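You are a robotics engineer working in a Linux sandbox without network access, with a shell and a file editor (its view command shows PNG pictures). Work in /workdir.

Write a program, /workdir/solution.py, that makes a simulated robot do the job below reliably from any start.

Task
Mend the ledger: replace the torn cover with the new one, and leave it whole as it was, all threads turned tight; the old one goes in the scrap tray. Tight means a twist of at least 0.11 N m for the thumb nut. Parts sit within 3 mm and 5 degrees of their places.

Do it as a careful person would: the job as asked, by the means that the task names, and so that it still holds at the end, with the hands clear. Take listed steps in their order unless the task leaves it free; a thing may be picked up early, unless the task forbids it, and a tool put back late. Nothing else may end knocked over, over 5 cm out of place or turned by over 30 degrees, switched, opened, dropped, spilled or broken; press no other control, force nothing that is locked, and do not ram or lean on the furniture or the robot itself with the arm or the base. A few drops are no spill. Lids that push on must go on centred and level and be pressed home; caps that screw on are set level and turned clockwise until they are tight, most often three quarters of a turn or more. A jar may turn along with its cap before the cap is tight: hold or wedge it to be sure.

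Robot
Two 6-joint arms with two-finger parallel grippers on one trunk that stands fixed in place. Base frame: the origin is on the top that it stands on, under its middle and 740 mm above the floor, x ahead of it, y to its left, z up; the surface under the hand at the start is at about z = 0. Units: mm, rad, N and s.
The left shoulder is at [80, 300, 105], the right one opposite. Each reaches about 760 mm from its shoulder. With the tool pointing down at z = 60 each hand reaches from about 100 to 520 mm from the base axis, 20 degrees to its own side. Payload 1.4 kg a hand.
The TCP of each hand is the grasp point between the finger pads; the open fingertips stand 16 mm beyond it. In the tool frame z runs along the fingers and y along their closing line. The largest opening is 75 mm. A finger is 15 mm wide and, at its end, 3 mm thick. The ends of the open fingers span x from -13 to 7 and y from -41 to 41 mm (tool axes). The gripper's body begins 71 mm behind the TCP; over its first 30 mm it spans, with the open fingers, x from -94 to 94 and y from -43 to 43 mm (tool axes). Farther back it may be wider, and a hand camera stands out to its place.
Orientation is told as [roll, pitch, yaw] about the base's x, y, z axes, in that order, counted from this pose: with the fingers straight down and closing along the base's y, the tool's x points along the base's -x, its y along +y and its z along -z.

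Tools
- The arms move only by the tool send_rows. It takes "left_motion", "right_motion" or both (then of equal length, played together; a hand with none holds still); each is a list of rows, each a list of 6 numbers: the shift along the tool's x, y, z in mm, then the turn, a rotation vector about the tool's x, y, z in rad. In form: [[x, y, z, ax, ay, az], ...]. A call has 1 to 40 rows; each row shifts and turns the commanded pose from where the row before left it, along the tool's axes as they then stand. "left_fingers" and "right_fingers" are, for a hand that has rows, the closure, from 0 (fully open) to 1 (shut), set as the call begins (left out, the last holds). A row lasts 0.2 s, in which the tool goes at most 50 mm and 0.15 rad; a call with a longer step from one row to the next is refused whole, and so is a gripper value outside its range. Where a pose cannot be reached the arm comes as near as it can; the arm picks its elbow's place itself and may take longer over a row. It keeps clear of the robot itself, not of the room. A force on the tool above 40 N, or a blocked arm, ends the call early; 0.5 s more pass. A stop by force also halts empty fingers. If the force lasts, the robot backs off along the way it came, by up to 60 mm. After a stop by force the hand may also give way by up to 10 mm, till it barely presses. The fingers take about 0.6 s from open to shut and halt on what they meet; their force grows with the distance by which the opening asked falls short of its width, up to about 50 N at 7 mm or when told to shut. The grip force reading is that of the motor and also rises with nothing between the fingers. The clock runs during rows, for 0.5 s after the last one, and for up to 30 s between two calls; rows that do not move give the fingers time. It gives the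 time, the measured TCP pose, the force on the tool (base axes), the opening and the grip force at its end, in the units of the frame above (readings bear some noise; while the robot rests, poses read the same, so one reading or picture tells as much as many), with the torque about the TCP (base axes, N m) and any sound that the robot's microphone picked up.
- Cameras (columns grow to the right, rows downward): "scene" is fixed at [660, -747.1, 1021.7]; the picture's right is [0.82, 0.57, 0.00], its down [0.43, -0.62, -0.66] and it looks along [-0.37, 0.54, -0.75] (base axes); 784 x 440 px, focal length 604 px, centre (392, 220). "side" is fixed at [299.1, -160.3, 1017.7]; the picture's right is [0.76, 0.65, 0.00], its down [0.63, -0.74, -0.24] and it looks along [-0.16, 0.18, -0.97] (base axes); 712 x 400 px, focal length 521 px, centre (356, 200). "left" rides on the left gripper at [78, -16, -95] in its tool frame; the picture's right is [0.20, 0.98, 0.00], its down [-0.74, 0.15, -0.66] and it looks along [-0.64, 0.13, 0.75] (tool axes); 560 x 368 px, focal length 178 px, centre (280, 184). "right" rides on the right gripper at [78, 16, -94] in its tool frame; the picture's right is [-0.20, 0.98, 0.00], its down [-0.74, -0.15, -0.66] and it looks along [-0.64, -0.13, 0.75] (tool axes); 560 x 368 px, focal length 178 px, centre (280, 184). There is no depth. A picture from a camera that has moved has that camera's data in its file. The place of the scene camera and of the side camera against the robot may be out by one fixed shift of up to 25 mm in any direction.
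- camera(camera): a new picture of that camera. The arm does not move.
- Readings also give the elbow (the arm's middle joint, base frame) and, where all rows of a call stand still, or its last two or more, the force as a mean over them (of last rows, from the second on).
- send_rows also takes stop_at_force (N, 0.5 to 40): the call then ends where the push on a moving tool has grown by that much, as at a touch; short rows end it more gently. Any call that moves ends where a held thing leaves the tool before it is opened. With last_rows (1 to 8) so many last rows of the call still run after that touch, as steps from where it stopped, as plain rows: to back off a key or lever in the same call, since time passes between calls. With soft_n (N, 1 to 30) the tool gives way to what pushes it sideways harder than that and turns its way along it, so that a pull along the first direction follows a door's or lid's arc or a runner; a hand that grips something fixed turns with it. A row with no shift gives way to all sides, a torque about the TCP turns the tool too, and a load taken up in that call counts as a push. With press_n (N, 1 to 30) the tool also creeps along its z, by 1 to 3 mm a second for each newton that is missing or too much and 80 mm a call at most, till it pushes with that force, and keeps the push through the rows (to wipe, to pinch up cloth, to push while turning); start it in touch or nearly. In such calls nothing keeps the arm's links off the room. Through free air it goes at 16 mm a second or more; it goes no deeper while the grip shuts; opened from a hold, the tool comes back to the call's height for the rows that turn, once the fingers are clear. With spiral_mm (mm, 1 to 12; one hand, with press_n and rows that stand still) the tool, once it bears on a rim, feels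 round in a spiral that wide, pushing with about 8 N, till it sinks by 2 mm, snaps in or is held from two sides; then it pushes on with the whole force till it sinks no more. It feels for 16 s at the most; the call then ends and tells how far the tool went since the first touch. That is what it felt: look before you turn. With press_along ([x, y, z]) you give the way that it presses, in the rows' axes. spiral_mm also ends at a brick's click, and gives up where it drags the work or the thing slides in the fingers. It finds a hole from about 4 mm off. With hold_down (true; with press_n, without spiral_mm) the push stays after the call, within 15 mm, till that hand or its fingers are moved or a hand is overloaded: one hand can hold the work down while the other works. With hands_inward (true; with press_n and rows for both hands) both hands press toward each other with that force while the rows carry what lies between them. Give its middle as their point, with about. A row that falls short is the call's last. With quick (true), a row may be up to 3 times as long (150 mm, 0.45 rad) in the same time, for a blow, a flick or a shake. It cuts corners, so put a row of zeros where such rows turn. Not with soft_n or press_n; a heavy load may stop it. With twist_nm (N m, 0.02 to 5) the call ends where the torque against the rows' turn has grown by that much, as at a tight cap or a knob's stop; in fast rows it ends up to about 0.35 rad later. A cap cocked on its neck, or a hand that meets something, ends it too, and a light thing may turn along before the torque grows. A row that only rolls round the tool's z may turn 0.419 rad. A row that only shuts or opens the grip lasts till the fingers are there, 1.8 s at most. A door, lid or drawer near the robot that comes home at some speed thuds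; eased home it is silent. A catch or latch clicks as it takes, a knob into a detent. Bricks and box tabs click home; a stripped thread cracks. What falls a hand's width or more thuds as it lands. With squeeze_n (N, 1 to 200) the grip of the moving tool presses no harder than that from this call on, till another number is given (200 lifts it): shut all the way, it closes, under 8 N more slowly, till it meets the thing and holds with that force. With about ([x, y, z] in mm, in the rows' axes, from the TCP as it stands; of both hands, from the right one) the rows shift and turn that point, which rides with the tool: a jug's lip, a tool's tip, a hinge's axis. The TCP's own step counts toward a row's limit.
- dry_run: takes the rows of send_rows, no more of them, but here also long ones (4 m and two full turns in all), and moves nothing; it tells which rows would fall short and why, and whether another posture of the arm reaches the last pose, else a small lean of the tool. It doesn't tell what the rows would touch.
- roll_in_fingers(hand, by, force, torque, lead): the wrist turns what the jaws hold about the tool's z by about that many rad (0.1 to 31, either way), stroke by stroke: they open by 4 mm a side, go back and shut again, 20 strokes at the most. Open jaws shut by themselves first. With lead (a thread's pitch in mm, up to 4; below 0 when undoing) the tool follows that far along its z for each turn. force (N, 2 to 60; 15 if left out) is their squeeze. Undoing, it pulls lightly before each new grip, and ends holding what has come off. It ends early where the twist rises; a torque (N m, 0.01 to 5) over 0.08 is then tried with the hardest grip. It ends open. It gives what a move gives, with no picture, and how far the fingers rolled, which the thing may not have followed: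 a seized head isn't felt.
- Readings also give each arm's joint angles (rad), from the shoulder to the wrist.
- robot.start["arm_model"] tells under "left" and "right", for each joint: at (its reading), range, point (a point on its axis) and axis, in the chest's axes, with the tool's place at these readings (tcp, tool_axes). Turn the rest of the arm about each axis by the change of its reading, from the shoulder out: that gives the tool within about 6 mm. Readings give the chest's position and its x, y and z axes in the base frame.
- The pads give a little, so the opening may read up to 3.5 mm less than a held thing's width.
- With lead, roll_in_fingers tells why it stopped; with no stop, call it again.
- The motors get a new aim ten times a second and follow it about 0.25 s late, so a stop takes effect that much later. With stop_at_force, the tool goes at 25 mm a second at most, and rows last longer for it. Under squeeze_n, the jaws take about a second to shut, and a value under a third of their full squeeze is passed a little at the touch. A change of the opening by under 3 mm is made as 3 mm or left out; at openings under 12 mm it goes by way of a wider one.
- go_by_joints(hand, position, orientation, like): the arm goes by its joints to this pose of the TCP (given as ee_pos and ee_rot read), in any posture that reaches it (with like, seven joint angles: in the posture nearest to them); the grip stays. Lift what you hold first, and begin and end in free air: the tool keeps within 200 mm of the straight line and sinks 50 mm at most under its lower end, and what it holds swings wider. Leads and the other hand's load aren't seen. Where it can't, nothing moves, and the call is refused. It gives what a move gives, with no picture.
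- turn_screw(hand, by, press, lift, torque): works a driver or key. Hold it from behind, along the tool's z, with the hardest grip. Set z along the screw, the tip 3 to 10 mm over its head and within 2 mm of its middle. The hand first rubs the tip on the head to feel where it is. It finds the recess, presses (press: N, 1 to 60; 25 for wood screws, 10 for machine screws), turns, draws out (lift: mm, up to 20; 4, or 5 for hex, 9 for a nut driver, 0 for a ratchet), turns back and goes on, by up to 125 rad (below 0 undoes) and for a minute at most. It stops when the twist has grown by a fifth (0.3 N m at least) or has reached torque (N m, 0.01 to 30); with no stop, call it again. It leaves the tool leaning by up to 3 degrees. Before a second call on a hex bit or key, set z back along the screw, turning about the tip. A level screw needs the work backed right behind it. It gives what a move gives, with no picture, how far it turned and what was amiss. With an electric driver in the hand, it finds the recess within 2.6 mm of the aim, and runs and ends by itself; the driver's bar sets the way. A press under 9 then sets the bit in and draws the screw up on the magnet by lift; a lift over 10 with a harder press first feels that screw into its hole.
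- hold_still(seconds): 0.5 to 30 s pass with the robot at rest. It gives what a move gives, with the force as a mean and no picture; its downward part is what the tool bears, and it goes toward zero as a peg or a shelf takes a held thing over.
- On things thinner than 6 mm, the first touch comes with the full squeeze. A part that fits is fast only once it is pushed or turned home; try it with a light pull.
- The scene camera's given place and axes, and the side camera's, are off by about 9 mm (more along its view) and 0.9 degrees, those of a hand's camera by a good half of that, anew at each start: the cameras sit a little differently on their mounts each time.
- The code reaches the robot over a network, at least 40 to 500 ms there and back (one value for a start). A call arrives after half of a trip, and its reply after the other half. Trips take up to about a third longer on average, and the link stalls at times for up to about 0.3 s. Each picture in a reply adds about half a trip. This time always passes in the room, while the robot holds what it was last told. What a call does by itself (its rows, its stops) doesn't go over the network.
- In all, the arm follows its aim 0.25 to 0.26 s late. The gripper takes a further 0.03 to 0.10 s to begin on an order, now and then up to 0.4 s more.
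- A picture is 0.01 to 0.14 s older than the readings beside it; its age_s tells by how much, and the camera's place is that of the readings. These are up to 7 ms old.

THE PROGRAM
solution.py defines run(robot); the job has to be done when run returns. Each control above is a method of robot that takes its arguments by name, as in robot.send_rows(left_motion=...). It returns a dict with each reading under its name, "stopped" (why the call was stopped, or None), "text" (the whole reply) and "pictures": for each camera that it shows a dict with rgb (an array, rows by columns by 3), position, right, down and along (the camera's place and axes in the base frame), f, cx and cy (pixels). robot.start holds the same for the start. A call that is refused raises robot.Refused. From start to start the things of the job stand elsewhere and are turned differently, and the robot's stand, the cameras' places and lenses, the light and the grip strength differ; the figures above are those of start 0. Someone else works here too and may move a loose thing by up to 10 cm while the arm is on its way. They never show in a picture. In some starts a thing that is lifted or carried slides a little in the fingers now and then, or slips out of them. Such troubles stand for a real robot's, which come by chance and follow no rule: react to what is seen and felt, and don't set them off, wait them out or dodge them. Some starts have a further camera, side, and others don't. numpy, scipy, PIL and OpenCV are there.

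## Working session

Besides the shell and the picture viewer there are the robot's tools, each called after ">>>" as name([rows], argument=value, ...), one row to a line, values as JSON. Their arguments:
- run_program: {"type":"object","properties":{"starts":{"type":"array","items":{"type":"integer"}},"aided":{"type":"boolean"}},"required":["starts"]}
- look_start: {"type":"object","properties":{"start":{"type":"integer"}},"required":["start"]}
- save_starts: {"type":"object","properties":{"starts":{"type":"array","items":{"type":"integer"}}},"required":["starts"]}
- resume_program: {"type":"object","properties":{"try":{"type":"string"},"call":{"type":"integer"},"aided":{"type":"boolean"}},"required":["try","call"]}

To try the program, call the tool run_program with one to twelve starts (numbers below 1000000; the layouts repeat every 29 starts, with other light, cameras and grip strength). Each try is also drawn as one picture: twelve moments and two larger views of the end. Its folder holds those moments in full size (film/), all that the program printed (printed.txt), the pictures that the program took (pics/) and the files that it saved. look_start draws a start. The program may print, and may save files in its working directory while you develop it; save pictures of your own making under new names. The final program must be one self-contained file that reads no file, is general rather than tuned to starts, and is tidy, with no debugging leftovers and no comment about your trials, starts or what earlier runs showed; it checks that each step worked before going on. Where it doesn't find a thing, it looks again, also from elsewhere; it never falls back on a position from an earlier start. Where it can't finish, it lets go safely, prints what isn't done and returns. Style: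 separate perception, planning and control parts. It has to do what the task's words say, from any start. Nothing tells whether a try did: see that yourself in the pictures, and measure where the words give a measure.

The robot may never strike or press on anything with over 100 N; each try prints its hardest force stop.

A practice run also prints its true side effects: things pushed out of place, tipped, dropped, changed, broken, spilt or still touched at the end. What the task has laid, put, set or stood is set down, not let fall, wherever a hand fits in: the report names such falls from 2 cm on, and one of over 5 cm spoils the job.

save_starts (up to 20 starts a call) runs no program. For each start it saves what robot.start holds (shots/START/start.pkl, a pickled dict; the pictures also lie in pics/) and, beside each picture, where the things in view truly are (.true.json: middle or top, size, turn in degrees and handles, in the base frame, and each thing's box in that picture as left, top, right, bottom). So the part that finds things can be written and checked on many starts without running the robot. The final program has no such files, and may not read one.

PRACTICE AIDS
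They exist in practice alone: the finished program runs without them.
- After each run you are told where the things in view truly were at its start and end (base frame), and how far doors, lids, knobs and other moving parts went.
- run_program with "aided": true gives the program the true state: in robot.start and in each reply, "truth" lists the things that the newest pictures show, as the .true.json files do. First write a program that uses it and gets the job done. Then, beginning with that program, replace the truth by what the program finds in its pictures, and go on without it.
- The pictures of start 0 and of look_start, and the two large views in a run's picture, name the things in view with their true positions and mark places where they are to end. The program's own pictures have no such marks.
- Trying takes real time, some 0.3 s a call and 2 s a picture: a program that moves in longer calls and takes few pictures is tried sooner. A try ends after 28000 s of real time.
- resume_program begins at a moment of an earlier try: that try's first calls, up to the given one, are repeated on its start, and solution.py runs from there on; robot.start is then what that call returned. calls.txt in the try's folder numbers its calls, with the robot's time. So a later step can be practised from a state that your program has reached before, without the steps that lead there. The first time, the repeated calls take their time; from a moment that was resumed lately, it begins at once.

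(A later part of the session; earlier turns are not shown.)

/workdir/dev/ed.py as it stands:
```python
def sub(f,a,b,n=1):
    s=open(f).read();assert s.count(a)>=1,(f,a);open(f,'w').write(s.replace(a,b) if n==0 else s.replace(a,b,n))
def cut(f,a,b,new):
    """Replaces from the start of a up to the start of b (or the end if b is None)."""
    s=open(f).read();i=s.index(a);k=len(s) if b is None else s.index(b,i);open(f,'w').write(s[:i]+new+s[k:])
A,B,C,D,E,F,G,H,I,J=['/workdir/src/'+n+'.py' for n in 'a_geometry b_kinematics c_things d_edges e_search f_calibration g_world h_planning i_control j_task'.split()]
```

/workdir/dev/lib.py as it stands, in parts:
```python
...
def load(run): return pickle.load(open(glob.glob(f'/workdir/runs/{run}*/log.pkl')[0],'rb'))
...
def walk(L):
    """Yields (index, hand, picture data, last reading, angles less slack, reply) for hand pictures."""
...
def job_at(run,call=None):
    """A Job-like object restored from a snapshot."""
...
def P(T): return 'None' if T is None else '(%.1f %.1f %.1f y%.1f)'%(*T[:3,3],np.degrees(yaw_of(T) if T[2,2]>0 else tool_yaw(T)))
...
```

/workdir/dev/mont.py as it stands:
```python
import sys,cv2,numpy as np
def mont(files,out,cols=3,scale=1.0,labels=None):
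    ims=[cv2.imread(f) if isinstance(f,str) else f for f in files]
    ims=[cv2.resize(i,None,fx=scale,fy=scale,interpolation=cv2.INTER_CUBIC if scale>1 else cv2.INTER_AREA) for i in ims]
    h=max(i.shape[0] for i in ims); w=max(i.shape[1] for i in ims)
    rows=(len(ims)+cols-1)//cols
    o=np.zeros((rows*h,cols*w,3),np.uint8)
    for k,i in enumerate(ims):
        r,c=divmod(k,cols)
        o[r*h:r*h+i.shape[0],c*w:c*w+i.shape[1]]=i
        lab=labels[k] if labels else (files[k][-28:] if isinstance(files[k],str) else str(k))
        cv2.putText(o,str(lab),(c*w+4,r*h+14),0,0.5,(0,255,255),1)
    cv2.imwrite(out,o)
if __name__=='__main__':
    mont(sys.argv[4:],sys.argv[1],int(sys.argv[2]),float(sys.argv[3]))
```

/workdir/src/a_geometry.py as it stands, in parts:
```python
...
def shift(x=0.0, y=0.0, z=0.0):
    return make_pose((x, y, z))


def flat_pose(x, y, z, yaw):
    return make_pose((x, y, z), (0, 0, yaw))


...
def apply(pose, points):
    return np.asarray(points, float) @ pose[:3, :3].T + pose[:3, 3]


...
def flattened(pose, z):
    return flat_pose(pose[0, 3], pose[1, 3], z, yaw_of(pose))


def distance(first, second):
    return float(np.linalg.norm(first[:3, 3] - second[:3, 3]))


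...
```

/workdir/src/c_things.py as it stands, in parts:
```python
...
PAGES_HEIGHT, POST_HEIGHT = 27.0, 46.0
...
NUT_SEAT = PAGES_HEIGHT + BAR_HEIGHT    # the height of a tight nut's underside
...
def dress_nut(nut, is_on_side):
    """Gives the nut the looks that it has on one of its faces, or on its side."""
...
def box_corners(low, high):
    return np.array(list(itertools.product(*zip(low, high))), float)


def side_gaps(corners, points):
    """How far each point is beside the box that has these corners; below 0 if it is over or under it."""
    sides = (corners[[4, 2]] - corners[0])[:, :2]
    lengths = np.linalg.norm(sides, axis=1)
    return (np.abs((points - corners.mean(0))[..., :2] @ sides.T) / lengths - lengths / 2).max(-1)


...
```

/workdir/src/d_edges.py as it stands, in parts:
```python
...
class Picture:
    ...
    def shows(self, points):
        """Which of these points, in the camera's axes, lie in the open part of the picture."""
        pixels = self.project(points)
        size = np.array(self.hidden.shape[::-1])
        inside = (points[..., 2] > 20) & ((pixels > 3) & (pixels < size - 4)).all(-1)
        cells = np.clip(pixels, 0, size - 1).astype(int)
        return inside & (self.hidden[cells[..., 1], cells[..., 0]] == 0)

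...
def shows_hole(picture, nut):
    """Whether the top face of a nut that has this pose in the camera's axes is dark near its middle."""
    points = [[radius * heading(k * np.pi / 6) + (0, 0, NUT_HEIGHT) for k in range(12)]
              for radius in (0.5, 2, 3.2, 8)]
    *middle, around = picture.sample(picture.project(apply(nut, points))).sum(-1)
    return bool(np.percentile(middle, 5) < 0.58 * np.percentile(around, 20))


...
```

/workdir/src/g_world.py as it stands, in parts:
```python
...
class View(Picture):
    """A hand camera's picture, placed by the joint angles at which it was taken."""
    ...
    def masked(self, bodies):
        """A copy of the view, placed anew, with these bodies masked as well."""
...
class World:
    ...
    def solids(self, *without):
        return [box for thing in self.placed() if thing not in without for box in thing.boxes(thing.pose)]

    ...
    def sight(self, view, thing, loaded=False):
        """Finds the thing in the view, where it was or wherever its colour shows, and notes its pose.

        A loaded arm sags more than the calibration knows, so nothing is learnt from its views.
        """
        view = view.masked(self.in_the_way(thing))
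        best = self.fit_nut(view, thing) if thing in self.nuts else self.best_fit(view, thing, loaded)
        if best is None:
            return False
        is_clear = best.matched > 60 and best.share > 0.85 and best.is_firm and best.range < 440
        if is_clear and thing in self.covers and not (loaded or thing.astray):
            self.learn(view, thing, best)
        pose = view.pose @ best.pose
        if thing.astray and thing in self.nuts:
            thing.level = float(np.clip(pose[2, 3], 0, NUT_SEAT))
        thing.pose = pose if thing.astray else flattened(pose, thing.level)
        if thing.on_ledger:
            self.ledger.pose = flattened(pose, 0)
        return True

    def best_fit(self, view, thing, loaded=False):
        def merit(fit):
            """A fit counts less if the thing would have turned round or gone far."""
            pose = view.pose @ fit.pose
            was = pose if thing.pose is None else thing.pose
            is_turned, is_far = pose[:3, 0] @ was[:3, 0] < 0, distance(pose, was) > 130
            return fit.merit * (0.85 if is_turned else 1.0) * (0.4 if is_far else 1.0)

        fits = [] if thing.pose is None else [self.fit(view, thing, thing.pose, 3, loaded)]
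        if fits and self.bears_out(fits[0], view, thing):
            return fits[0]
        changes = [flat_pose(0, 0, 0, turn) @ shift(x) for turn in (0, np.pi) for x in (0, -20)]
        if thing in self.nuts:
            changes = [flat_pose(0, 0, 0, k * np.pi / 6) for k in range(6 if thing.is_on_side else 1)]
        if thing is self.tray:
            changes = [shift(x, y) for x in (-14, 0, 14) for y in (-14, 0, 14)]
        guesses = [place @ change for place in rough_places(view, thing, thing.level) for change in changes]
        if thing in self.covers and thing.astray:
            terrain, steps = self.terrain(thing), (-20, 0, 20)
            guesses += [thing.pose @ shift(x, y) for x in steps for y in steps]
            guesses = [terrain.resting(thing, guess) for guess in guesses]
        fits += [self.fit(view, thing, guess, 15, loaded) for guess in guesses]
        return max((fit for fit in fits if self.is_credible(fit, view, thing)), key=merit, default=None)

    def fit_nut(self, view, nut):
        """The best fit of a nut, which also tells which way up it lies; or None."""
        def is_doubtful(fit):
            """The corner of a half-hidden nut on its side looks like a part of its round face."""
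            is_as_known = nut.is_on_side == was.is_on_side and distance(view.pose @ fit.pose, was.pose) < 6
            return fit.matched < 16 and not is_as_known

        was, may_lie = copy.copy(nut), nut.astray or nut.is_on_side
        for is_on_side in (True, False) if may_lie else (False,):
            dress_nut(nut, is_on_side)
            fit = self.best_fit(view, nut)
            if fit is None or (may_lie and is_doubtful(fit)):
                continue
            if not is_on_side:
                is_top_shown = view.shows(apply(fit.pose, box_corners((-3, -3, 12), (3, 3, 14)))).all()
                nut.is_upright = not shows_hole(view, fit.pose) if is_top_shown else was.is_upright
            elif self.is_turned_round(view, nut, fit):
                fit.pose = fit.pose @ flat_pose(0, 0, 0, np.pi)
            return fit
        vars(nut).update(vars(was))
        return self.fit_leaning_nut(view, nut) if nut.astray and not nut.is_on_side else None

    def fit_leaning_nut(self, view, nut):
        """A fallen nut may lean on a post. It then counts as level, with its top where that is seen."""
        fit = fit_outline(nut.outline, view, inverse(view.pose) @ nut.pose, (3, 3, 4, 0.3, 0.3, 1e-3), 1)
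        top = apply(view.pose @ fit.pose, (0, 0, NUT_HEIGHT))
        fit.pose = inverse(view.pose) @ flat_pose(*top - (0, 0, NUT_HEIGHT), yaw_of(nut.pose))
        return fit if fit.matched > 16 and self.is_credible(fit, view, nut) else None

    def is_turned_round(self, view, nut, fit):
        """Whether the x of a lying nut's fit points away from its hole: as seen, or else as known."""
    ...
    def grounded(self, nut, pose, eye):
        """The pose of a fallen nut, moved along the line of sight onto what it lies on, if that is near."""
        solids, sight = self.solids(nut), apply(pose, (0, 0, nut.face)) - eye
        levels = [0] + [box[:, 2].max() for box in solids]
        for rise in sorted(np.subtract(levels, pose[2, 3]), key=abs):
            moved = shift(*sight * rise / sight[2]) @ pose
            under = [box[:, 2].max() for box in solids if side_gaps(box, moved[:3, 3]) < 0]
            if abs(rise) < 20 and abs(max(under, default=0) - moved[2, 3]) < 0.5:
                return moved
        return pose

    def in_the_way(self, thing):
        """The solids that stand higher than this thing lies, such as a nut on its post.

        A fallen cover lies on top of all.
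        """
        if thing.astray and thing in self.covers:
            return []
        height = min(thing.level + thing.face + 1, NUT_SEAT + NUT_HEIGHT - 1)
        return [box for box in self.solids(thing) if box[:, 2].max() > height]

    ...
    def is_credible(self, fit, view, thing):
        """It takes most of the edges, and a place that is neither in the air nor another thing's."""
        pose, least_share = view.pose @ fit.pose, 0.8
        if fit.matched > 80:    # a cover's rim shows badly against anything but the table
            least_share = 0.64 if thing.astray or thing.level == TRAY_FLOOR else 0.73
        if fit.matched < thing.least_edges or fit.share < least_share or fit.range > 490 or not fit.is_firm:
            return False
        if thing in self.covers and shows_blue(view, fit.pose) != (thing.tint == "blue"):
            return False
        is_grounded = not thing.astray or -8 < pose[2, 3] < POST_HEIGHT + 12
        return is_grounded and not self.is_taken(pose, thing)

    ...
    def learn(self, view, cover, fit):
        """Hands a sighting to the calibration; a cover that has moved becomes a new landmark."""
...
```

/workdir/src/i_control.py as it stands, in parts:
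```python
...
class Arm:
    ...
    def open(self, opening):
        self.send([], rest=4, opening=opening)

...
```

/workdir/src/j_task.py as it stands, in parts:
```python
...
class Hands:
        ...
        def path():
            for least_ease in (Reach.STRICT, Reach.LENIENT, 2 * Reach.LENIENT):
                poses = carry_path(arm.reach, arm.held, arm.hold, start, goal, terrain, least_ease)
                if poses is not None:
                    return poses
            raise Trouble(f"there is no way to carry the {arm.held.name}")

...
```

View /workdir/runs/069_start1038/film.png

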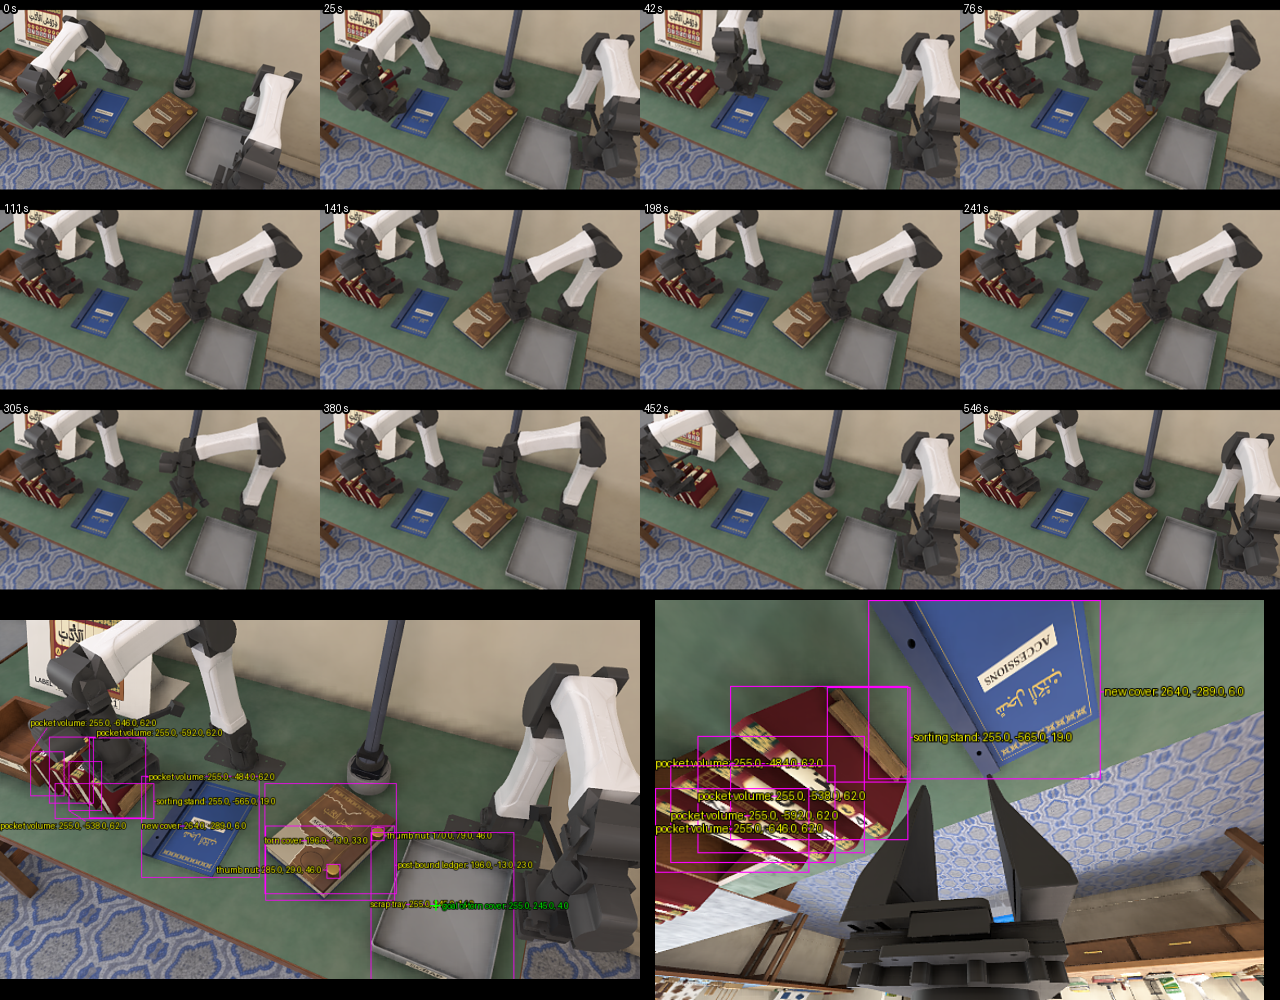

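```bash
cd /workdir && python - <<'EOF'
import sys;sys.path.insert(0,'dev')
from ed import *
sub(G,'''        view = view.masked(self.in_the_way(thing))
        best = self.fit_nut(view, thing) if thing in self.nuts else self.best_fit(view, thing, loaded)
        if best is None:
            return False
        is_clear = best.matched > 60 and best.share > 0.85 and best.is_firm and best.range < 440
        if is_clear and thing in self.covers and not (loaded or thing.astray):
            self.learn(view, thing, best)
        pose = view.pose @ best.pose
        if thing.astray and thing in self.nuts:
            thing.level = float(np.clip(pose[2, 3], 0, NUT_SEAT))
        thing.pose''','''        if thing in self.nuts:
            return self.sight_nut(view, thing)
        view = view.masked(self.in_the_way(thing))
        best = self.best_fit(view, thing, loaded)
        if best is None:
            return False
        is_clear = best.matched > 60 and best.share > 0.85 and best.is_firm and best.range < 440
        if is_clear and thing in self.covers and not (loaded or thing.astray):
            self.learn(view, thing, best)
        pose = view.pose @ best.pose
        thing.pose''')
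cut(G,'    def fit_nut(self, view, nut):','    def fit_leaning_nut','''    def sight_nut(self, view, nut):
        """The same for a loose nut. One that has fallen may lie on the table or on the ledger."""
        was, other_level = copy.copy(nut), NUT_SEAT if nut.level < PAGES_HEIGHT else 0.0
        for level in (nut.level, other_level) if nut.astray else (nut.level,):
            nut.level = level
            fit = self.fit_nut(view.masked(self.in_the_way(nut)), nut)
            if fit is not None:
                pose = view.pose @ fit.pose
                nut.level = float(np.clip(pose[2, 3], 0, NUT_SEAT)) if nut.astray else level
                nut.pose = pose if nut.astray else flattened(pose, level)
                return True
            vars(nut).update(vars(was))
        return False

    def fit_nut(self, view, nut):
        """The best fit of a nut, which also tells which way up it lies; or None."""
        def is_doubtful(fit):
            """The corner of a half-hidden nut on its side looks like a part of its round face."""
            is_as_known = nut.is_on_side == was.is_on_side and distance(view.pose @ fit.pose, was.pose) < 6
            return fit.matched < 16 and not is_as_known

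        was, may_lie, fits = copy.copy(nut), nut.astray or nut.is_on_side, {}
        for is_on_side in (True, False) if may_lie else (False,):
            dress_nut(nut, is_on_side)
            fit = self.best_fit(view, nut)
            if fit is not None and not (may_lie and is_doubtful(fit)):
                fits[is_on_side] = fit
        vars(nut).update(vars(was))
        if not fits:
            return self.fit_leaning_nut(view, nut) if nut.astray and not nut.is_on_side else None
        dress_nut(nut, max(fits, key=lambda is_on_side: fits[is_on_side].share + 0.1 * is_on_side))
        fit = fits[nut.is_on_side]
        if nut.is_on_side and self.is_turned_round(view, nut, fit):
            fit.pose = fit.pose @ flat_pose(0, 0, 0, np.pi)
        if not nut.is_on_side and view.shows(apply(fit.pose, box_corners((-3, -3, 12), (3, 3, 14)))).all():
            nut.is_upright = not shows_hole(view, fit.pose)
        return fit

''')
cut(G,'        solids, sight = self.solids(nut)','    def in_the_way','''        sight = apply(pose, (0, 0, nut.face)) - eye
        levels = [0] + [box[:, 2].max() for box in self.solids(nut)]
        for rise in sorted(np.subtract(levels, pose[2, 3]), key=abs):
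            moved = shift(*sight * rise / sight[2]) @ pose
            if abs(rise) < 20 and abs(self.height_over_ground(nut, moved)) < 0.5:
                return moved
        return pose

    def height_over_ground(self, nut, pose):
        under = [box[:, 2].max() for box in self.solids(nut) if side_gaps(box, pose[:3, 3]) < 0]
        return pose[2, 3] - max(under, default=0)

    def could_lie(self, nut, pose, eye):
        """Whether a nut with this pose would rest on something, in sight past all that is tall."""
        foot, terrain = pose[:3, 3], self.terrain(nut)
        sight_line = [foot + (eye - foot) * share for share in (0, 0.1, 0.2, 0.3)]
        is_grounded = not nut.astray or -10 < self.height_over_ground(nut, pose) < 20
        return is_grounded and all(map(terrain.is_open, sight_line))

''')
sub(G,'''        is_grounded = not thing.astray or -8 < pose[2, 3] < POST_HEIGHT + 12
''','''        if thing in self.nuts and not self.could_lie(thing, pose, view.pose[:3, 3]):
            return False
        is_grounded = not thing.astray or -8 < pose[2, 3] < POST_HEIGHT + 12
''')
EOF
cat > dev/replay_nuts.py <<'EOF'
"""Replays the views that follow each recover_nut step on the state at that step."""
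from lib import *
import copy,re
def nut_truth(r): return [(t['centre'][0],t['centre'][1],t['foot_top_z'][0],t['tilt']) for t in r.get('truth',[]) if 'nut' in t['name']]
for d in sorted(sum([glob.glob(f'/workdir/runs/{a}*') for a in sys.argv[1:]],[])):
    run=d.split('/')[-1]
    try: T=open(d+'/trace.txt').read()
    except: continue
    steps=[(int(m[2]),m[1]) for m in re.finditer(r'STEP (\w+) at call (\d+)',T)]
    if not any(n=='recover_nut' for _,n in steps): continue
    L=load(run);V=list(walk(L))
    old={int(l.split()[0]):l for l in T.split('\n') if ' sight ' in l and 'thumb nut' in l}
    for (c,n),(c2,_) in zip(steps,steps[1:]+[(10**6,0)]):
        if n!='recover_nut': continue
        j=job_at(run,c);w=j.world
        nut=next(x for x in w.nuts if x.astray or not x.is_upright)
        for i,h,data,last,q,r in V:
            if not c<i<=c2 or i not in old: continue
            if 'put_aside' in ''.join(l for l in T.split('\n') if l[:3].strip().isdigit() and c<=int(l[:3])<i and ('put_aside' in l)) or any('opening\': 0' in l and l[:3].strip().isdigit() and c<=int(l[:3])<i for l in T.split('\n')): break
            v=View(data,h,q,last[h+'_gripper_width'],j.calibration);t=time.time()
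            ok=w.sight(v,nut);tr=nut_truth(r)
            e=min([(np.hypot(*(nut.pose[:2,3]-x[:2])),x) for x in tr],default=(None,None))
            o=old[i].split()
            print(run[4:],c,i,'old',o[5],o[6] if o[6] in('SIDE','HOLE') else '-','| new',ok,('SIDE' if nut.is_on_side else 'up' if nut.is_upright else 'HOLE',P(nut.pose),'err %.1f'%e[0] if tr else '',e[1]) if ok else '','%.1fs'%(time.time()-t))
EOF
cd dev && python replay_nuts.py 066 069 2>&1 | cut -c1-170
```

```text
start1000 87 89 old True - | new True ('up', '(186.2 148.4 39.0 y28.1)', 'err 5.8', (192.0, 149.0, 39.0, 0)) 0.2s
start1000 89 91 old True SIDE | new True ('SIDE', '(183.8 150.0 39.0 y3.9)', 'err 8.3', (192.0, 149.0, 39.0, 0)) 0.1s
start1000 103 105 old True - | new True ('up', '(185.7 149.7 39.0 y5.9)', 'err 6.4', (192.0, 151.0, 39.0, 0)) 0.2s
start1000 105 107 old True SIDE | new True ('up', '(185.5 149.9 39.0 y5.9)', 'err 6.6', (192.0, 151.0, 39.0, 0)) 0.1s
start1003 81 83 old True - | new True ('up', '(130.3 58.9 0.0 y2.0)', 'err 1.0', (130.0, 58.0, 0.0, 0)) 0.1s
start1003 83 97 old True - | new True ('up', '(132.4 57.2 0.0 y2.0)', 'err 2.5', (130.0, 58.0, 0.0, 0)) 0.1s
start1003 83 100 old True - | new True ('up', '(131.3 57.6 0.0 y2.0)', 'err 1.3', (130.0, 58.0, 0.0, 0)) 0.1s
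start1003 320 322 old True - | new True ('up', '(392.2 31.5 -0.0 y-32.1)', 'err 2.8', (391.0, 29.0, 0.0, 0)) 0.2s
start1003 322 325 old True - | new True ('up', '(391.5 32.0 -0.0 y-32.1)', 'err 3.0', (391.0, 29.0, 0.0, 0)) 0.1s
start1003 322 327 old True - | new True ('up', '(391.6 31.8 0.0 y-32.1)', 'err 2.9', (391.0, 29.0, 0.0, 0)) 0.1s
start1036 247 249 old True - | new True ('up', '(244.4 248.7 0.0 y90.8)', 'err 15.8', (260.0, 246.0, 0.0, 0)) 0.2s
start1036 249 252 old True - | new True ('up', '(244.1 248.9 0.0 y90.8)', 'err 16.1', (260.0, 246.0, 0.0, 0)) 0.2s
start1036 249 254 old True SIDE | new True ('up', '(244.5 249.2 -0.0 y90.8)', 'err 15.8', (260.0, 246.0, 0.0, 0)) 0.1s
start1038 81 83 old True SIDE | new True ('SIDE', '(205.5 87.8 -0.0 y20.7)', 'err 1.8', (204.0, 87.0, -4.0, 86)) 0.2s
start1038 84 86 old True SIDE | new True ('SIDE', '(206.2 88.2 0.0 y25.6)', 'err 2.5', (204.0, 87.0, -4.0, 86)) 0.1s
start1038 87 89 old True SIDE | new True ('SIDE', '(206.3 88.2 0.0 y25.5)', 'err 2.6', (204.0, 87.0, -4.0, 86)) 0.1s
start1038 90 92 old True SIDE | new True ('SIDE', '(206.3 88.2 0.0 y25.4)', 'err 2.6', (204.0, 87.0, -4.0, 86)) 0.1s
start1038 93 95 old True SIDE | new True ('SIDE', '(206.3 88.4 -0.0 y25.2)', 'err 2.7', (204.0, 87.0, -4.0, 86)) 0.1s
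start1038 96 98 old True SIDE | new True ('SIDE', '(206.2 88.4 -0.0 y24.9)', 'err 2.6', (204.0, 87.0, -4.0, 86)) 0.1s
start1038 99 101 old True SIDE | new True ('SIDE', '(206.2 88.4 0.0 y24.8)', 'err 2.6', (204.0, 87.0, -4.0, 86)) 0.1s
start1038 102 104 old True SIDE | new True ('SIDE', '(206.1 88.4 0.0 y24.7)', 'err 2.6', (204.0, 87.0, -4.0, 86)) 0.1s
start1038 105 107 old True SIDE | new True ('SIDE', '(206.0 88.6 0.0 y25.1)', 'err 2.5', (204.0, 87.0, -4.0, 86)) 0.1s
start1080 347 350 old True SIDE | new True ('up', '(396.2 137.0 46.0 y35.0)', 'err 3.0', (399.0, 136.0, 45.0, 0)) 0.1s
start1080 350 352 old True - | new True ('up', '(397.3 137.3 46.0 y28.7)', 'err 2.1', (399.0, 136.0, 45.0, 0)) 0.1s
start1080 350 355 old True SIDE | new True ('up', '(397.4 137.3 46.0 y28.7)', 'err 2.1', (399.0, 136.0, 45.0, 0)) 0.1s
start1080 357 359 old True - | new True ('up', '(397.0 136.8 46.0 y-61.3)', 'err 2.1', (399.0, 136.0, 45.0, 0)) 0.1s
start1097 227 229 old True - | new True ('up', '(123.9 108.1 0.0 y-109.3)', 'err 8.0', (130.0, 103.0, 0.0, 0)) 0.2s
start1097 229 232 old True SIDE | new True ('up', '(124.0 107.2 -0.0 y-109.3)', 'err 7.4', (130.0, 103.0, 0.0, 0)) 0.1s
start1097 339 341 old True - | new True ('up', '(383.6 44.3 -0.0 y-9.8)', 'err 8.5', (388.0, 37.0, 0.0, 0)) 0.2s
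start1097 341 344 old True - | new True ('up', '(384.0 45.4 0.0 y-9.8)', 'err 9.3', (388.0, 37.0, 0.0, 0)) 0.1s
start1097 341 346 old True - | new True ('up', '(383.6 45.3 -0.0 y-9.8)', 'err 9.4', (388.0, 37.0, 0.0, 0)) 0.1s
start1106 248 250 old True - | new True ('up', '(144.3 109.9 -0.0 y-111.4)', 'err 8.3', (151.0, 105.0, 0.0, 0)) 0.2s
start1106 250 253 old True SIDE | new True ('up', '(144.3 110.2 -0.0 y-111.4)', 'err 8.5', (151.0, 105.0, 0.0, 0)) 0.1s
start1134 225 227 old True - | new True ('up', '(208.6 78.0 39.0 y-134.5)', 'err 11.6', (197.0, 78.0, 39.0, 0)) 0.2s
start1134 227 229 old True - | new True ('up', '(207.5 77.4 39.0 y-134.5)', 'err 10.5', (197.0, 78.0, 39.0, 0)) 0.1s
start1134 227 231 old True - | new True ('up', '(207.5 77.4 39.0 y-134.5)', 'err 10.5', (197.0, 78.0, 39.0, 0)) 0.1s
start1134 259 261 old True - | new True ('up', '(178.7 98.1 -0.0 y-130.2)', 'err 11.7', (167.0, 98.0, 0.0, 0)) 0.2s
start1134 261 265 old True SIDE | new True ('up', '(178.9 98.6 0.0 y-130.2)', 'err 11.9', (167.0, 98.0, 0.0, 0)) 0.1s
start1134 267 271 old True - | new True ('up', '(177.3 97.6 -0.0 y0.0)', 'err 10.3', (167.0, 98.0, 0.0, 0)) 0.2s
start1134 271 275 old True - | new True ('up', '(179.2 98.6 0.0 y-0.0)', 'err 12.2', (167.0, 98.0, 0.0, 0)) 0.1s
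start1134 271 277 old True - | new True ('up', '(179.5 98.5 0.0 y0.0)', 'err 12.5', (167.0, 98.0, 0.0, 0)) 0.1s
start1188 296 298 old True - | new True ('up', '(414.2 75.2 0.0 y-45.5)', 'err 5.8', (419.0, 72.0, 0.0, 0)) 0.1s
start1188 298 301 old True - | new True ('up', '(414.7 75.1 0.0 y-45.5)', 'err 5.4', (419.0, 72.0, 0.0, 0)) 0.1s
start1188 298 303 old True - | new True ('up', '(414.3 75.3 0.0 y-45.5)', 'err 5.8', (419.0, 72.0, 0.0, 0)) 0.1s
start1188 318 320 old True - | new True ('up', '(417.8 76.2 0.0 y-43.3)', 'err 5.3', (422.0, 73.0, 0.0, 0)) 0.1s
start1188 320 323 old True - | new True ('up', '(417.1 76.0 0.0 y-43.3)', 'err 5.7', (422.0, 73.0, 0.0, 0)) 0.1s
start1188 320 325 old True - | new True ('up', '(417.1 75.9 0.0 y-43.3)', 'err 5.7', (422.0, 73.0, 0.0, 0)) 0.1s
start1198 239 241 old True - | new True ('up', '(368.4 110.6 0.0 y-12.4)', 'err 21.6', (389.0, 104.0, 0.0, 0)) 0.2s
start1198 241 244 old True - | new True ('up', '(368.8 111.8 0.0 y-12.4)', 'err 21.6', (389.0, 104.0, 0.0, 0)) 0.2s
start1198 241 246 old True - | new True ('up', '(368.5 111.5 0.0 y-12.4)', 'err 21.8', (389.0, 104.0, 0.0, 0)) 0.2s
start1198 260 262 old True - | new True ('up', '(366.1 112.3 0.0 y17.7)', 'err 19.9', (385.0, 106.0, 0.0, 0)) 0.2s
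start1198 262 265 old True - | new True ('up', '(365.0 113.3 0.0 y17.7)', 'err 21.3', (385.0, 106.0, 0.0, 0)) 0.2s
start1198 262 267 old True - | new True ('up', '(364.9 113.5 0.0 y17.7)', 'err 21.5', (385.0, 106.0, 0.0, 0)) 0.2s
start189 136 138 old True - | new True ('up', '(435.3 154.9 39.0 y78.1)', 'err 8.4', (427.0, 156.0, 39.0, 0)) 0.3s
start189 138 140 old True - | new True ('up', '(436.6 153.8 39.0 y78.1)', 'err 9.9', (427.0, 156.0, 39.0, 0)) 0.1s
start189 138 142 old True - | new True ('up', '(436.0 154.3 39.0 y78.1)', 'err 9.1', (427.0, 156.0, 39.0, 0)) 0.1s
start1002 134 136 old False - | new False  0.4s
start1002 134 138 old True - | new True ('up', '(215.6 149.8 0.0 y-0.1)', 'err 4.1', (219.0, 152.0, 0.0, 0)) 0.2s
start1002 138 141 old True - | new True ('up', '(216.0 149.7 0.0 y-0.1)', 'err 3.7', (219.0, 152.0, 0.0, 0)) 0.2s
start1002 138 143 old True - | new True ('up', '(215.9 149.8 0.0 y-0.1)', 'err 3.8', (219.0, 152.0, 0.0, 0)) 0.2s
start1005 79 81 old True - | new True ('up', '(266.9 116.7 39.0 y69.2)', 'err 11.5', (278.0, 114.0, 38.0, 28)) 0.1s
start1005 81 83 old True - | new True ('up', '(267.6 115.5 39.0 y69.3)', 'err 10.5', (278.0, 114.0, 38.0, 28)) 0.2s
start1005 81 85 old True - | new True ('up', '(266.4 117.3 39.0 y0.0)', 'err 12.0', (278.0, 114.0, 38.0, 28)) 0.2s
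start1008 239 241 old True - | new True ('up', '(165.9 81.2 9.7 y-108.6)', 'err 4.3', (165.0, 77.0, 0.0, 0)) 0.1s
start1008 241 245 old False - | new True ('up', '(165.5 86.6 -2.8 y-108.6)', 'err 9.6', (165.0, 77.0, 0.0, 0)) 0.2s
start1008 247 250 old True - | new True ('up', '(168.6 79.7 -0.0 y-108.6)', 'err 4.5', (165.0, 77.0, 0.0, 0)) 0.1s
start1008 250 253 old True - | new True ('up', '(167.7 79.2 -0.0 y-108.6)', 'err 3.5', (165.0, 77.0, 0.0, 0)) 0.1s
start1008 250 256 old True - | new True ('up', '(166.9 79.3 0.0 y-108.6)', 'err 3.0', (165.0, 77.0, 0.0, 0)) 0.1s
start1008 250 258 old False - | new False  0.2s
start1008 273 276 old False - | new False  0.2s
start1008 273 278 old True SIDE | new True ('SIDE', '(165.6 73.7 0.0 y109.3)', 'err 3.8', (163.0, 71.0, -5.0, 86)) 0.2s
start1008 278 281 old False SIDE | new False  0.1s
start1008 278 283 old False SIDE | new True ('SIDE', '(164.4 74.7 -0.0 y108.5)', 'err 3.9', (163.0, 71.0, -5.0, 86)) 0.2s
start1008 278 285 old False SIDE | new False  0.2s
start1008 278 287 old False SIDE | new True ('SIDE', '(164.8 74.5 -0.0 y109.0)', 'err 3.9', (163.0, 71.0, -5.0, 86)) 0.2s
start1008 278 289 old False SIDE | new True ('SIDE', '(164.6 74.1 -0.0 y106.8)', 'err 3.5', (163.0, 71.0, -5.0, 86)) 0.2s
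start1008 278 292 old False SIDE | new False  0.2s
start1008 309 313 old True - | new True ('up', '(149.3 105.3 0.0 y-6.1)', 'err 15.9', (134.0, 101.0, -5.0, 86)) 0.2s
start1008 309 316 old True - | new True ('up', '(153.1 105.4 0.0 y-6.2)', 'err 19.6', (134.0, 101.0, -5.0, 86)) 0.0s
start1008 346 349 old True - | new True ('up', '(157.2 100.8 0.0 y-91.1)', 'err 4.3', (154.0, 98.0, 0.0, 0)) 0.1s
start1008 349 352 old True - | new True ('up', '(157.0 101.0 -0.0 y-91.1)', 'err 4.2', (154.0, 98.0, 0.0, 0)) 0.1s
start1008 349 354 old True - | new True ('up', '(156.7 100.7 0.0 y-91.1)', 'err 3.9', (154.0, 98.0, 0.0, 0)) 0.1s
start1011 288 292 old True - | new True ('up', '(421.9 31.4 0.0 y12.2)', 'err 6.2', (425.0, 26.0, 0.0, 0)) 0.2s
start1011 292 295 old True - | new True ('up', '(422.2 31.6 -0.0 y12.2)', 'err 6.2', (425.0, 26.0, 0.0, 0)) 0.1s
start1011 292 297 old True - | new True ('up', '(422.2 31.9 -0.0 y12.2)', 'err 6.5', (425.0, 26.0, 0.0, 0)) 0.1s
start1011 311 315 old True - | new True ('up', '(426.5 33.7 -0.0 y31.9)', 'err 6.8', (430.0, 28.0, 0.0, 0)) 0.2s
start1011 315 318 old True - | new True ('up', '(427.4 33.8 -0.0 y31.9)', 'err 6.4', (430.0, 28.0, 0.0, 0)) 0.1s
start1011 315 320 old True - | new True ('up', '(426.5 33.8 0.0 y31.9)', 'err 6.8', (430.0, 28.0, 0.0, 0)) 0.2s
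start1011 333 336 old True - | new True ('up', '(434.8 37.7 0.0 y39.9)', 'err 6.1', (437.0, 32.0, 0.0, 0)) 0.2s
start1011 336 339 old True - | new True ('up', '(434.9 37.6 0.0 y39.9)', 'err 6.0', (437.0, 32.0, 0.0, 0)) 0.1s
start1011 336 341 old True - | new True ('up', '(434.6 37.6 0.0 y39.9)', 'err 6.1', (437.0, 32.0, 0.0, 0)) 0.1s
start1014 80 82 old True - | new True ('up', '(156.3 133.1 39.0 y33.2)', 'err 5.8', (162.0, 132.0, 39.0, 0)) 0.2s
start1014 82 84 old True SIDE | new True ('up', '(156.3 133.2 39.0 y33.2)', 'err 5.8', (162.0, 132.0, 39.0, 0)) 0.1s
start1014 102 106 old True - | new True ('up', '(91.5 131.0 0.0 y-23.6)', 'err 5.5', (97.0, 130.0, 0.0, 0)) 0.1s
start1014 102 108 old True - | new True ('up', '(91.8 131.1 0.0 y-23.6)', 'err 5.3', (97.0, 130.0, 0.0, 0)) 0.0s
start1016 87 89 old True - | new True ('up', '(154.7 130.6 -0.0 y0.0)', 'err 16.3', (171.0, 130.0, 0.0, 0)) 0.2s
start1016 89 92 old True - | new True ('SIDE', '(156.6 134.2 -0.0 y-117.9)', 'err 15.1', (171.0, 130.0, 0.0, 0)) 0.1s
start1016 89 94 old True - | new True ('HOLE', '(155.3 131.1 -0.0 y-117.9)', 'err 15.7', (171.0, 130.0, 0.0, 0)) 0.1s
start1016 161 163 old True - | new True ('up', '(283.2 50.7 2.7 y17.8)', 'err 16.8', (300.0, 50.0, 0.0, 0)) 0.2s
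start1016 163 165 old True - | new True ('up', '(284.7 50.5 -0.0 y17.8)', 'err 15.3', (300.0, 50.0, 0.0, 0)) 0.2s
start1016 163 168 old False - | new False  0.3s
start1016 163 170 old False - | new False  0.2s
start1020 82 84 old True - | new True ('up', '(194.4 65.6 0.0 y-0.0)', 'err 8.7', (203.0, 67.0, 0.0, 0)) 0.2s
start1020 84 87 old True - | new True ('up', '(194.6 66.1 -0.0 y0.0)', 'err 8.5', (203.0, 67.0, 0.0, 0)) 0.1s
start1020 84 89 old True - | new True ('up', '(194.4 66.5 0.0 y0.0)', 'err 8.6', (203.0, 67.0, 0.0, 0)) 0.1s
start1020 153 155 old True - | new True ('up', '(352.8 41.6 0.0 y-0.0)', 'err 8.5', (361.0, 44.0, 0.0, 0)) 0.3s
start1020 155 158 old True - | new True ('up', '(351.9 41.6 0.0 y-0.0)', 'err 9.4', (361.0, 44.0, 0.0, 0)) 0.1s
start1020 155 160 old True - | new True ('up', '(352.2 41.7 -0.0 y0.0)', 'err 9.0', (361.0, 44.0, 0.0, 0)) 0.2s
start1020 312 315 old True - | new True ('up', '(104.5 146.7 0.0 y-67.8)', 'err 9.5', (114.0, 147.0, 0.0, 0)) 0.2s
start1020 315 318 old True SIDE | new True ('up', '(104.7 146.5 0.0 y-67.8)', 'err 9.3', (114.0, 147.0, 0.0, 0)) 0.2s
start1028 78 80 old False - | new False  0.2s
start1028 78 82 old False - | new False  0.2s
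start1028 78 84 old False - | new False  0.2s
start1028 78 86 old False - | new False  0.2s
start1028 78 88 old False - | new False  0.2s
start1028 78 92 old False - | new True ('SIDE', '(228.6 131.5 0.0 y124.8)', 'err 2.1', (230.0, 130.0, -5.0, 102)) 0.3s
start1028 78 94 old False - | new True ('SIDE', '(228.3 130.3 0.0 y124.4)', 'err 1.8', (230.0, 130.0, -5.0, 102)) 0.3s
start1028 78 96 old False - | new True ('SIDE', '(228.1 131.0 -0.0 y123.2)', 'err 2.2', (230.0, 130.0, -5.0, 102)) 0.1s
start1028 78 98 old False - | new True ('SIDE', '(228.2 130.3 -0.0 y123.3)', 'err 1.8', (230.0, 130.0, -5.0, 102)) 0.0s
start1028 78 100 old False - | new True ('SIDE', '(228.6 131.8 0.0 y124.2)', 'err 2.2', (230.0, 130.0, -5.0, 102)) 0.0s
start1028 78 102 old False - | new False  0.5s
start1028 78 104 old True SIDE | new True ('SIDE', '(228.0 130.6 -0.0 y124.4)', 'err 2.0', (230.0, 130.0, -5.0, 102)) 0.3s
start1028 104 107 old True SIDE | new True ('SIDE', '(228.4 130.2 0.0 y124.8)', 'err 1.6', (230.0, 130.0, -5.0, 102)) 0.2s
start1028 120 124 old True SIDE | new True ('SIDE', '(266.1 104.0 0.0 y-98.2)', 'err 5.4', (268.0, 99.0, -4.0, 90)) 0.1s
start1028 193 195 old False - | new False  0.5s
start1028 193 197 old True HOLE | new True ('HOLE', '(353.6 90.4 0.0 y-0.1)', 'err 5.0', (356.0, 86.0, 0.0, 180)) 0.3s
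start1028 197 200 old True HOLE | new True ('HOLE', '(353.7 89.1 0.0 y-0.0)', 'err 3.9', (356.0, 86.0, 0.0, 180)) 0.1s
start1028 197 202 old True HOLE | new True ('HOLE', '(354.2 89.0 0.0 y-0.0)', 'err 3.5', (356.0, 86.0, 0.0, 180)) 0.1s
start1028 219 223 old True HOLE | new True ('HOLE', '(432.3 159.8 0.0 y-20.6)', 'err 4.7', (435.0, 156.0, 0.0, 180)) 0.0s
start1028 219 225 old True HOLE | new True ('HOLE', '(432.4 160.3 0.0 y-20.6)', 'err 5.0', (435.0, 156.0, 0.0, 180)) 0.0s
start1028 241 246 old True SIDE | new True ('SIDE', '(436.5 164.8 0.0 y79.0)', 'err 5.4', (439.0, 160.0, -5.0, 86)) 0.1s
start1038 84 86 old True SIDE | new True ('up', '(152.0 77.5 46.0 y47.8)', 'err 1.5', (152.0, 76.0, 45.0, 0)) 0.2s
start1038 86 88 old True - | new True ('up', '(153.2 78.6 46.0 y133.2)', 'err 2.9', (152.0, 76.0, 45.0, 0)) 0.2s
start1038 86 90 old True - | new True ('up', '(153.3 78.8 46.0 y133.2)', 'err 3.1', (152.0, 76.0, 45.0, 0)) 0.2s
start1038 103 105 old False - | new True ('up', '(170.7 80.7 39.0 y-108.4)', 'err 1.9', (170.0, 79.0, 39.0, 0)) 0.2s
start1038 103 107 old False - | new True ('up', '(170.7 80.0 39.0 y-108.4)', 'err 1.2', (170.0, 79.0, 39.0, 0)) 0.2s
start1038 103 109 old False - | new True ('up', '(170.9 80.0 39.0 y-108.4)', 'err 1.3', (170.0, 79.0, 39.0, 0)) 0.2s
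start1038 103 111 old False - | new True ('up', '(170.9 81.1 39.0 y-108.4)', 'err 2.3', (170.0, 79.0, 39.0, 0)) 0.2s
start1038 103 113 old False - | new True ('up', '(171.0 80.8 39.0 y-108.4)', 'err 2.0', (170.0, 79.0, 39.0, 0)) 0.2s
start1038 103 117 old False - | new True ('up', '(171.2 80.1 39.0 y-108.4)', 'err 1.6', (170.0, 79.0, 39.0, 0)) 0.2s
start1038 103 119 old False - | new True ('up', '(171.3 79.8 39.0 y-108.4)', 'err 1.5', (170.0, 79.0, 39.0, 0)) 0.1s
start1038 103 121 old False - | new True ('up', '(171.0 79.5 39.0 y-108.4)', 'err 1.2', (170.0, 79.0, 39.0, 0)) 0.1s
start1038 103 123 old False - | new True ('up', '(171.9 81.0 39.0 y-108.4)', 'err 2.7', (170.0, 79.0, 39.0, 0)) 0.1s
start1038 103 125 old False - | new True ('up', '(171.2 80.4 39.0 y-108.4)', 'err 1.8', (170.0, 79.0, 39.0, 0)) 0.1s
start1038 103 127 old False - | new True ('up', '(171.1 80.7 39.0 y-108.4)', 'err 2.0', (170.0, 79.0, 39.0, 0)) 0.1s
start1038 103 129 old False - | new True ('up', '(170.5 80.1 39.0 y-108.4)', 'err 1.2', (170.0, 79.0, 39.0, 0)) 0.1s
start1038 103 131 old False - | new True ('up', '(171.5 80.2 39.0 y-108.4)', 'err 1.9', (170.0, 79.0, 39.0, 0)) 0.2s
start1038 103 133 old False - | new True ('up', '(170.4 80.8 39.0 y-108.4)', 'err 1.8', (170.0, 79.0, 39.0, 0)) 0.2s
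start1038 103 135 old False - | new True ('up', '(170.8 81.0 39.0 y-108.4)', 'err 2.2', (170.0, 79.0, 39.0, 0)) 0.2s
start1038 103 138 old False - | new True ('up', '(170.8 80.5 39.0 y-108.4)', 'err 1.7', (170.0, 79.0, 39.0, 0)) 0.2s
start1038 103 140 old False - | new True ('up', '(170.8 80.2 39.0 y-108.4)', 'err 1.5', (170.0, 79.0, 39.0, 0)) 0.2s
start1038 103 142 old False - | new True ('up', '(171.3 80.4 39.0 y-108.4)', 'err 1.9', (170.0, 79.0, 39.0, 0)) 0.2s
start1038 103 144 old False - | new True ('up', '(171.6 80.7 39.0 y-108.4)', 'err 2.3', (170.0, 79.0, 39.0, 0)) 0.2s
start1038 103 146 old False - | new True ('up', '(171.7 80.9 39.0 y-108.4)', 'err 2.5', (170.0, 79.0, 39.0, 0)) 0.2s
start1038 103 148 old False - | new True ('up', '(171.0 80.7 39.0 y-108.4)', 'err 2.0', (170.0, 79.0, 39.0, 0)) 0.1s
start1038 103 150 old False - | new True ('up', '(171.3 80.2 39.0 y-108.4)', 'err 1.8', (170.0, 79.0, 39.0, 0)) 0.1s
start1038 103 152 old False - | new True ('up', '(171.0 80.1 39.0 y-108.4)', 'err 1.5', (170.0, 79.0, 39.0, 0)) 0.1s
start1038 103 154 old False - | new True ('up', '(171.2 80.6 39.0 y-108.4)', 'err 2.0', (170.0, 79.0, 39.0, 0)) 0.2s
start1038 103 156 old False - | new True ('up', '(171.5 80.6 39.0 y-108.4)', 'err 2.2', (170.0, 79.0, 39.0, 0)) 0.1s
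start1038 103 158 old False - | new False  0.1s
start1038 103 160 old False - | new True ('up', '(171.6 80.8 39.0 y-108.4)', 'err 2.4', (170.0, 79.0, 39.0, 0)) 0.2s
start1038 103 162 old False - | new True ('up', '(171.1 80.2 39.0 y-108.4)', 'err 1.6', (170.0, 79.0, 39.0, 0)) 0.2s
start1038 103 164 old False - | new True ('up', '(171.3 79.6 39.0 y-108.4)', 'err 1.5', (170.0, 79.0, 39.0, 0)) 0.2s
start1038 103 166 old False - | new True ('up', '(171.6 80.4 39.0 y-108.4)', 'err 2.1', (170.0, 79.0, 39.0, 0)) 0.2s
start1038 103 169 old True SIDE | new False  0.6s
start1038 103 171 old True SIDE | new False  0.6s
start1038 172 174 old False SIDE | new False  0.4s
start1038 172 176 old True SIDE | new False  0.7s
start1038 177 179 old True SIDE | new True ('SIDE', '(393.8 -640.1 -0.0 y-66.4)', 'err 677.9', (285.0, 29.0, 39.0, 0)) 0.3s
start1038 180 182 old True SIDE | new False  0.6s
start1038 183 185 old True SIDE | new False  0.6s
start1038 186 188 old True SIDE | new True ('SIDE', '(409.8 -581.6 -0.0 y35.6)', 'err 623.2', (285.0, 29.0, 39.0, 0)) 0.4s
start1038 188 201 old False SIDE | new False  0.2s
start1038 203 206 old True SIDE | new True ('SIDE', '(284.7 -377.2 0.0 y2.5)', 'err 406.2', (285.0, 29.0, 39.0, 0)) 0.3s
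start1038 207 209 old False SIDE | new False  0.2s
start1038 207 211 old False SIDE | new True ('SIDE', '(369.1 -574.6 -0.0 y-1.2)', 'err 609.4', (285.0, 29.0, 39.0, 0)) 0.3s
start1038 207 213 old True SIDE | new True ('SIDE', '(367.2 -593.1 -0.0 y-3.5)', 'err 627.5', (285.0, 29.0, 39.0, 0)) 0.3s
```

```bash
cd /workdir/dev && sed -n 1,243p ../src/d_edges.py | sed -n 1,110p; grep -n "def shows_hole" -A22 ../src/d_edges.py; grep -n "def shows_blue" -A14 ../src/d_edges.py
```

```text
# =====================================================================================
# Perception, first part: fitting the outline of a thing to a picture
# =====================================================================================

def chroma_of(rgb):
    """The logarithms of red and of blue over green."""
    light = np.log(cv2.blur(rgb, (2, 2)) + 8)
    return light[..., [0, 2]] - light[..., [1]]


def without_cast(rgb):
    """Gives the table its usual colour. Whatever the cast, it is the greenest large thing in view."""
    samples = chroma_of(rgb)[::2, ::2].reshape(-1, 2)
    samples = samples[np.abs(samples @ (1, -1)) < 0.65]
    table = np.median(samples[np.argsort(samples.sum(1))[:len(samples) // 20]], axis=0)
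    for _ in range(3):
        table = np.median(samples[np.linalg.norm(samples - table, axis=1) < 0.1], axis=0)
    red, blue = np.exp(TINTS["green"][0] - table)
    return (rgb + 8) * np.float32((red, 1, blue)) - 8


def camera_pose(data):
    axes = np.array([data["right"], data["down"], data["along"]]).T
    return make_pose(data["position"], Rotation.from_matrix(axes).as_rotvec())


class Picture:
    """A picture, its lens, its camera's pose and a mask of what is known to be in the way."""

    def __init__(self, data):
        self.rgb = without_cast(np.asarray(data["rgb"], np.float32))
        self.focal = data["f"]
        self.centre = np.array([data["cx"], data["cy"]]) - 0.5
        self.pose = camera_pose(data)
        self.hidden = np.zeros(self.rgb.shape[:2], np.uint8)

    @cached_property
    def chroma(self):
        return chroma_of(self.rgb)

    def project(self, points):
        """Pixels of points that are given in the camera's axes."""
        return self.focal * points[..., :2] / np.maximum(points[..., 2:], 1e-3) + self.centre

    def sample(self, pixels):
        pixels = pixels.astype(np.float32)
        return cv2.remap(self.rgb, pixels[..., 0], pixels[..., 1], cv2.INTER_CUBIC,
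                         borderMode=cv2.BORDER_REPLICATE)

    def shows(self, points):
        """Which of these points, in the camera's axes, lie in the open part of the picture."""
        pixels = self.project(points)
        size = np.array(self.hidden.shape[::-1])
        inside = (points[..., 2] > 20) & ((pixels > 3) & (pixels < size - 4)).all(-1)
        cells = np.clip(pixels, 0, size - 1).astype(int)
        return inside & (self.hidden[cells[..., 1], cells[..., 0]] == 0)

    def hide(self, points, grow=2):
        """Masks the convex body round these points, which are given in the camera's axes."""
        points = points[points[:, 2] > 10]
        if len(points) >= 3:
            hull = cv2.convexHull(np.clip(self.project(points), -4000, 4000).astype(np.int32))
            cv2.fillConvexPoly(self.hidden, hull, 1)
            cv2.polylines(self.hidden, [hull], True, 1, 2 * grow + 1)


@dataclass
class Edges:
    """Short pieces of edge in a thing's own axes."""
    points: np.ndarray
    along: np.ndarray       # each piece from end to end
    inward: np.ndarray      # toward the side that has the stated contrast
    contrast: np.ndarray    # the colour of that side less the other's
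    ridge: np.ndarray       # thin lines rather than steps
    facing: np.ndarray      # a piece is seen only from this side
    radius: np.ndarray      # not 0: the flank of a cylinder round the piece

    def __getitem__(self, which):
        return Edges(*(values[which] for values in vars(self).values()))


class Outline:
    """The edges of a thing, and the solid blocks of it that may hide some of them."""

    def __init__(self):
        self.pieces, self.blocks = [], []

    def add(self, point, along, inward, contrast, ridge=False, facing=(0, 0, 1), radius=0.0):
        contrast = np.asarray(contrast, float)
        self.pieces.append((point, along, inward, contrast / np.linalg.norm(contrast), ridge,
                            facing, radius))

    def line(self, start, end, inward, contrast, step=7.0, **kind):
        start, end = np.array(start, float), np.array(end, float)
        count = max(1, round(np.linalg.norm(end - start) / step))
        for k in range(count):
            self.add(start + (end - start) * (k + 0.5) / count, (end - start) / count, inward,
                     contrast, **kind)

    def ring(self, centre, radius, contrast, count=16, half=0):
        """A level circle: all of it, or just its half near the eye (1) or far from it (-1)."""
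        for angle in np.arange(count) * 2 * np.pi / count:
            self.add(centre + radius * heading(angle), heading(angle + np.pi / 2) * radius * 0.2,
                     -heading(angle), contrast,
                     facing=half * (heading(angle) - (0, 0, 0.15)) if half else (0, 0, 1))

    def flanks(self, start, end, radius, contrast, count):
        """Both sides of a cylinder round this line, wherever they show."""
201:def shows_hole(picture, nut):
202-    """Whether the top face of a nut that has this pose in the camera's axes is dark near its middle."""
203-    points = [[radius * heading(k * np.pi / 6) + (0, 0, NUT_HEIGHT) for k in range(12)]
204-              for radius in (0.5, 2, 3.2, 8)]
205-    *middle, around = picture.sample(picture.project(apply(nut, points))).sum(-1)
206-    return bool(np.percentile(middle, 5) < 0.58 * np.percentile(around, 20))
207-
208-
209-def shows_blue(picture, cover):
210-    """Whether a good part of a cover's face, at this pose in the camera's axes, is blue."""
211-    places = np.linspace(-0.9, 0.9, 15)
212-    points = apply(cover, [(*BOOK_HALF * (x, y), BOARD_HEIGHT) for x in places for y in places])
213-    columns, rows = picture.project(points[picture.shows(points)]).astype(int).T
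214-    return bool(3 * (picture.chroma[rows, columns] @ (-1, 1) > 0.1).sum() > len(rows))
215-
216-
217-FIT_STAGES = ((30, (14, 9, 6, 4, 3)), (10, (4, 3, 2)), (4, (1.5, 1.0, 0.7)), (3, (0.7, 0.6, 0.6)))
218-
219-
220-def fit_outline(outline, picture, guess, spread, first_stage=0):
221-    """Draws the outline onto the picture's edges, with ever less tolerance for a miss.
222-
223-    The guess is in the camera's axes; spread tells how far it may be off, as a twist.
209:def shows_blue(picture, cover):
210-    """Whether a good part of a cover's face, at this pose in the camera's axes, is blue."""
211-    places = np.linspace(-0.9, 0.9, 15)
212-    points = apply(cover, [(*BOOK_HALF * (x, y), BOARD_HEIGHT) for x in places for y in places])
213-    columns, rows = picture.project(points[picture.shows(points)]).astype(int).T
214-    return bool(3 * (picture.chroma[rows, columns] @ (-1, 1) > 0.1).sum() > len(rows))
215-
216-
217-FIT_STAGES = ((30, (14, 9, 6, 4, 3)), (10, (4, 3, 2)), (4, (1.5, 1.0, 0.7)), (3, (0.7, 0.6, 0.6)))
218-
219-
220-def fit_outline(outline, picture, guess, spread, first_stage=0):
221-    """Draws the outline onto the picture's edges, with ever less tolerance for a miss.
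222-
223-    The guess is in the camera's axes; spread tells how far it may be off, as a twist.
```

```bash
cd /workdir/dev && Z=1 python show.py 069_start1038 179 188 206 211 213 171 && cp ../view/m.png ../view/m1.png && Z=2 python show.py 069_start1028 80 82 84 86 88 92 && cp ../view/m.png ../view/m2.png && Z=2 python show.py 069_start1016 89 92 94 165 168 170
```

```text
(no output)
```

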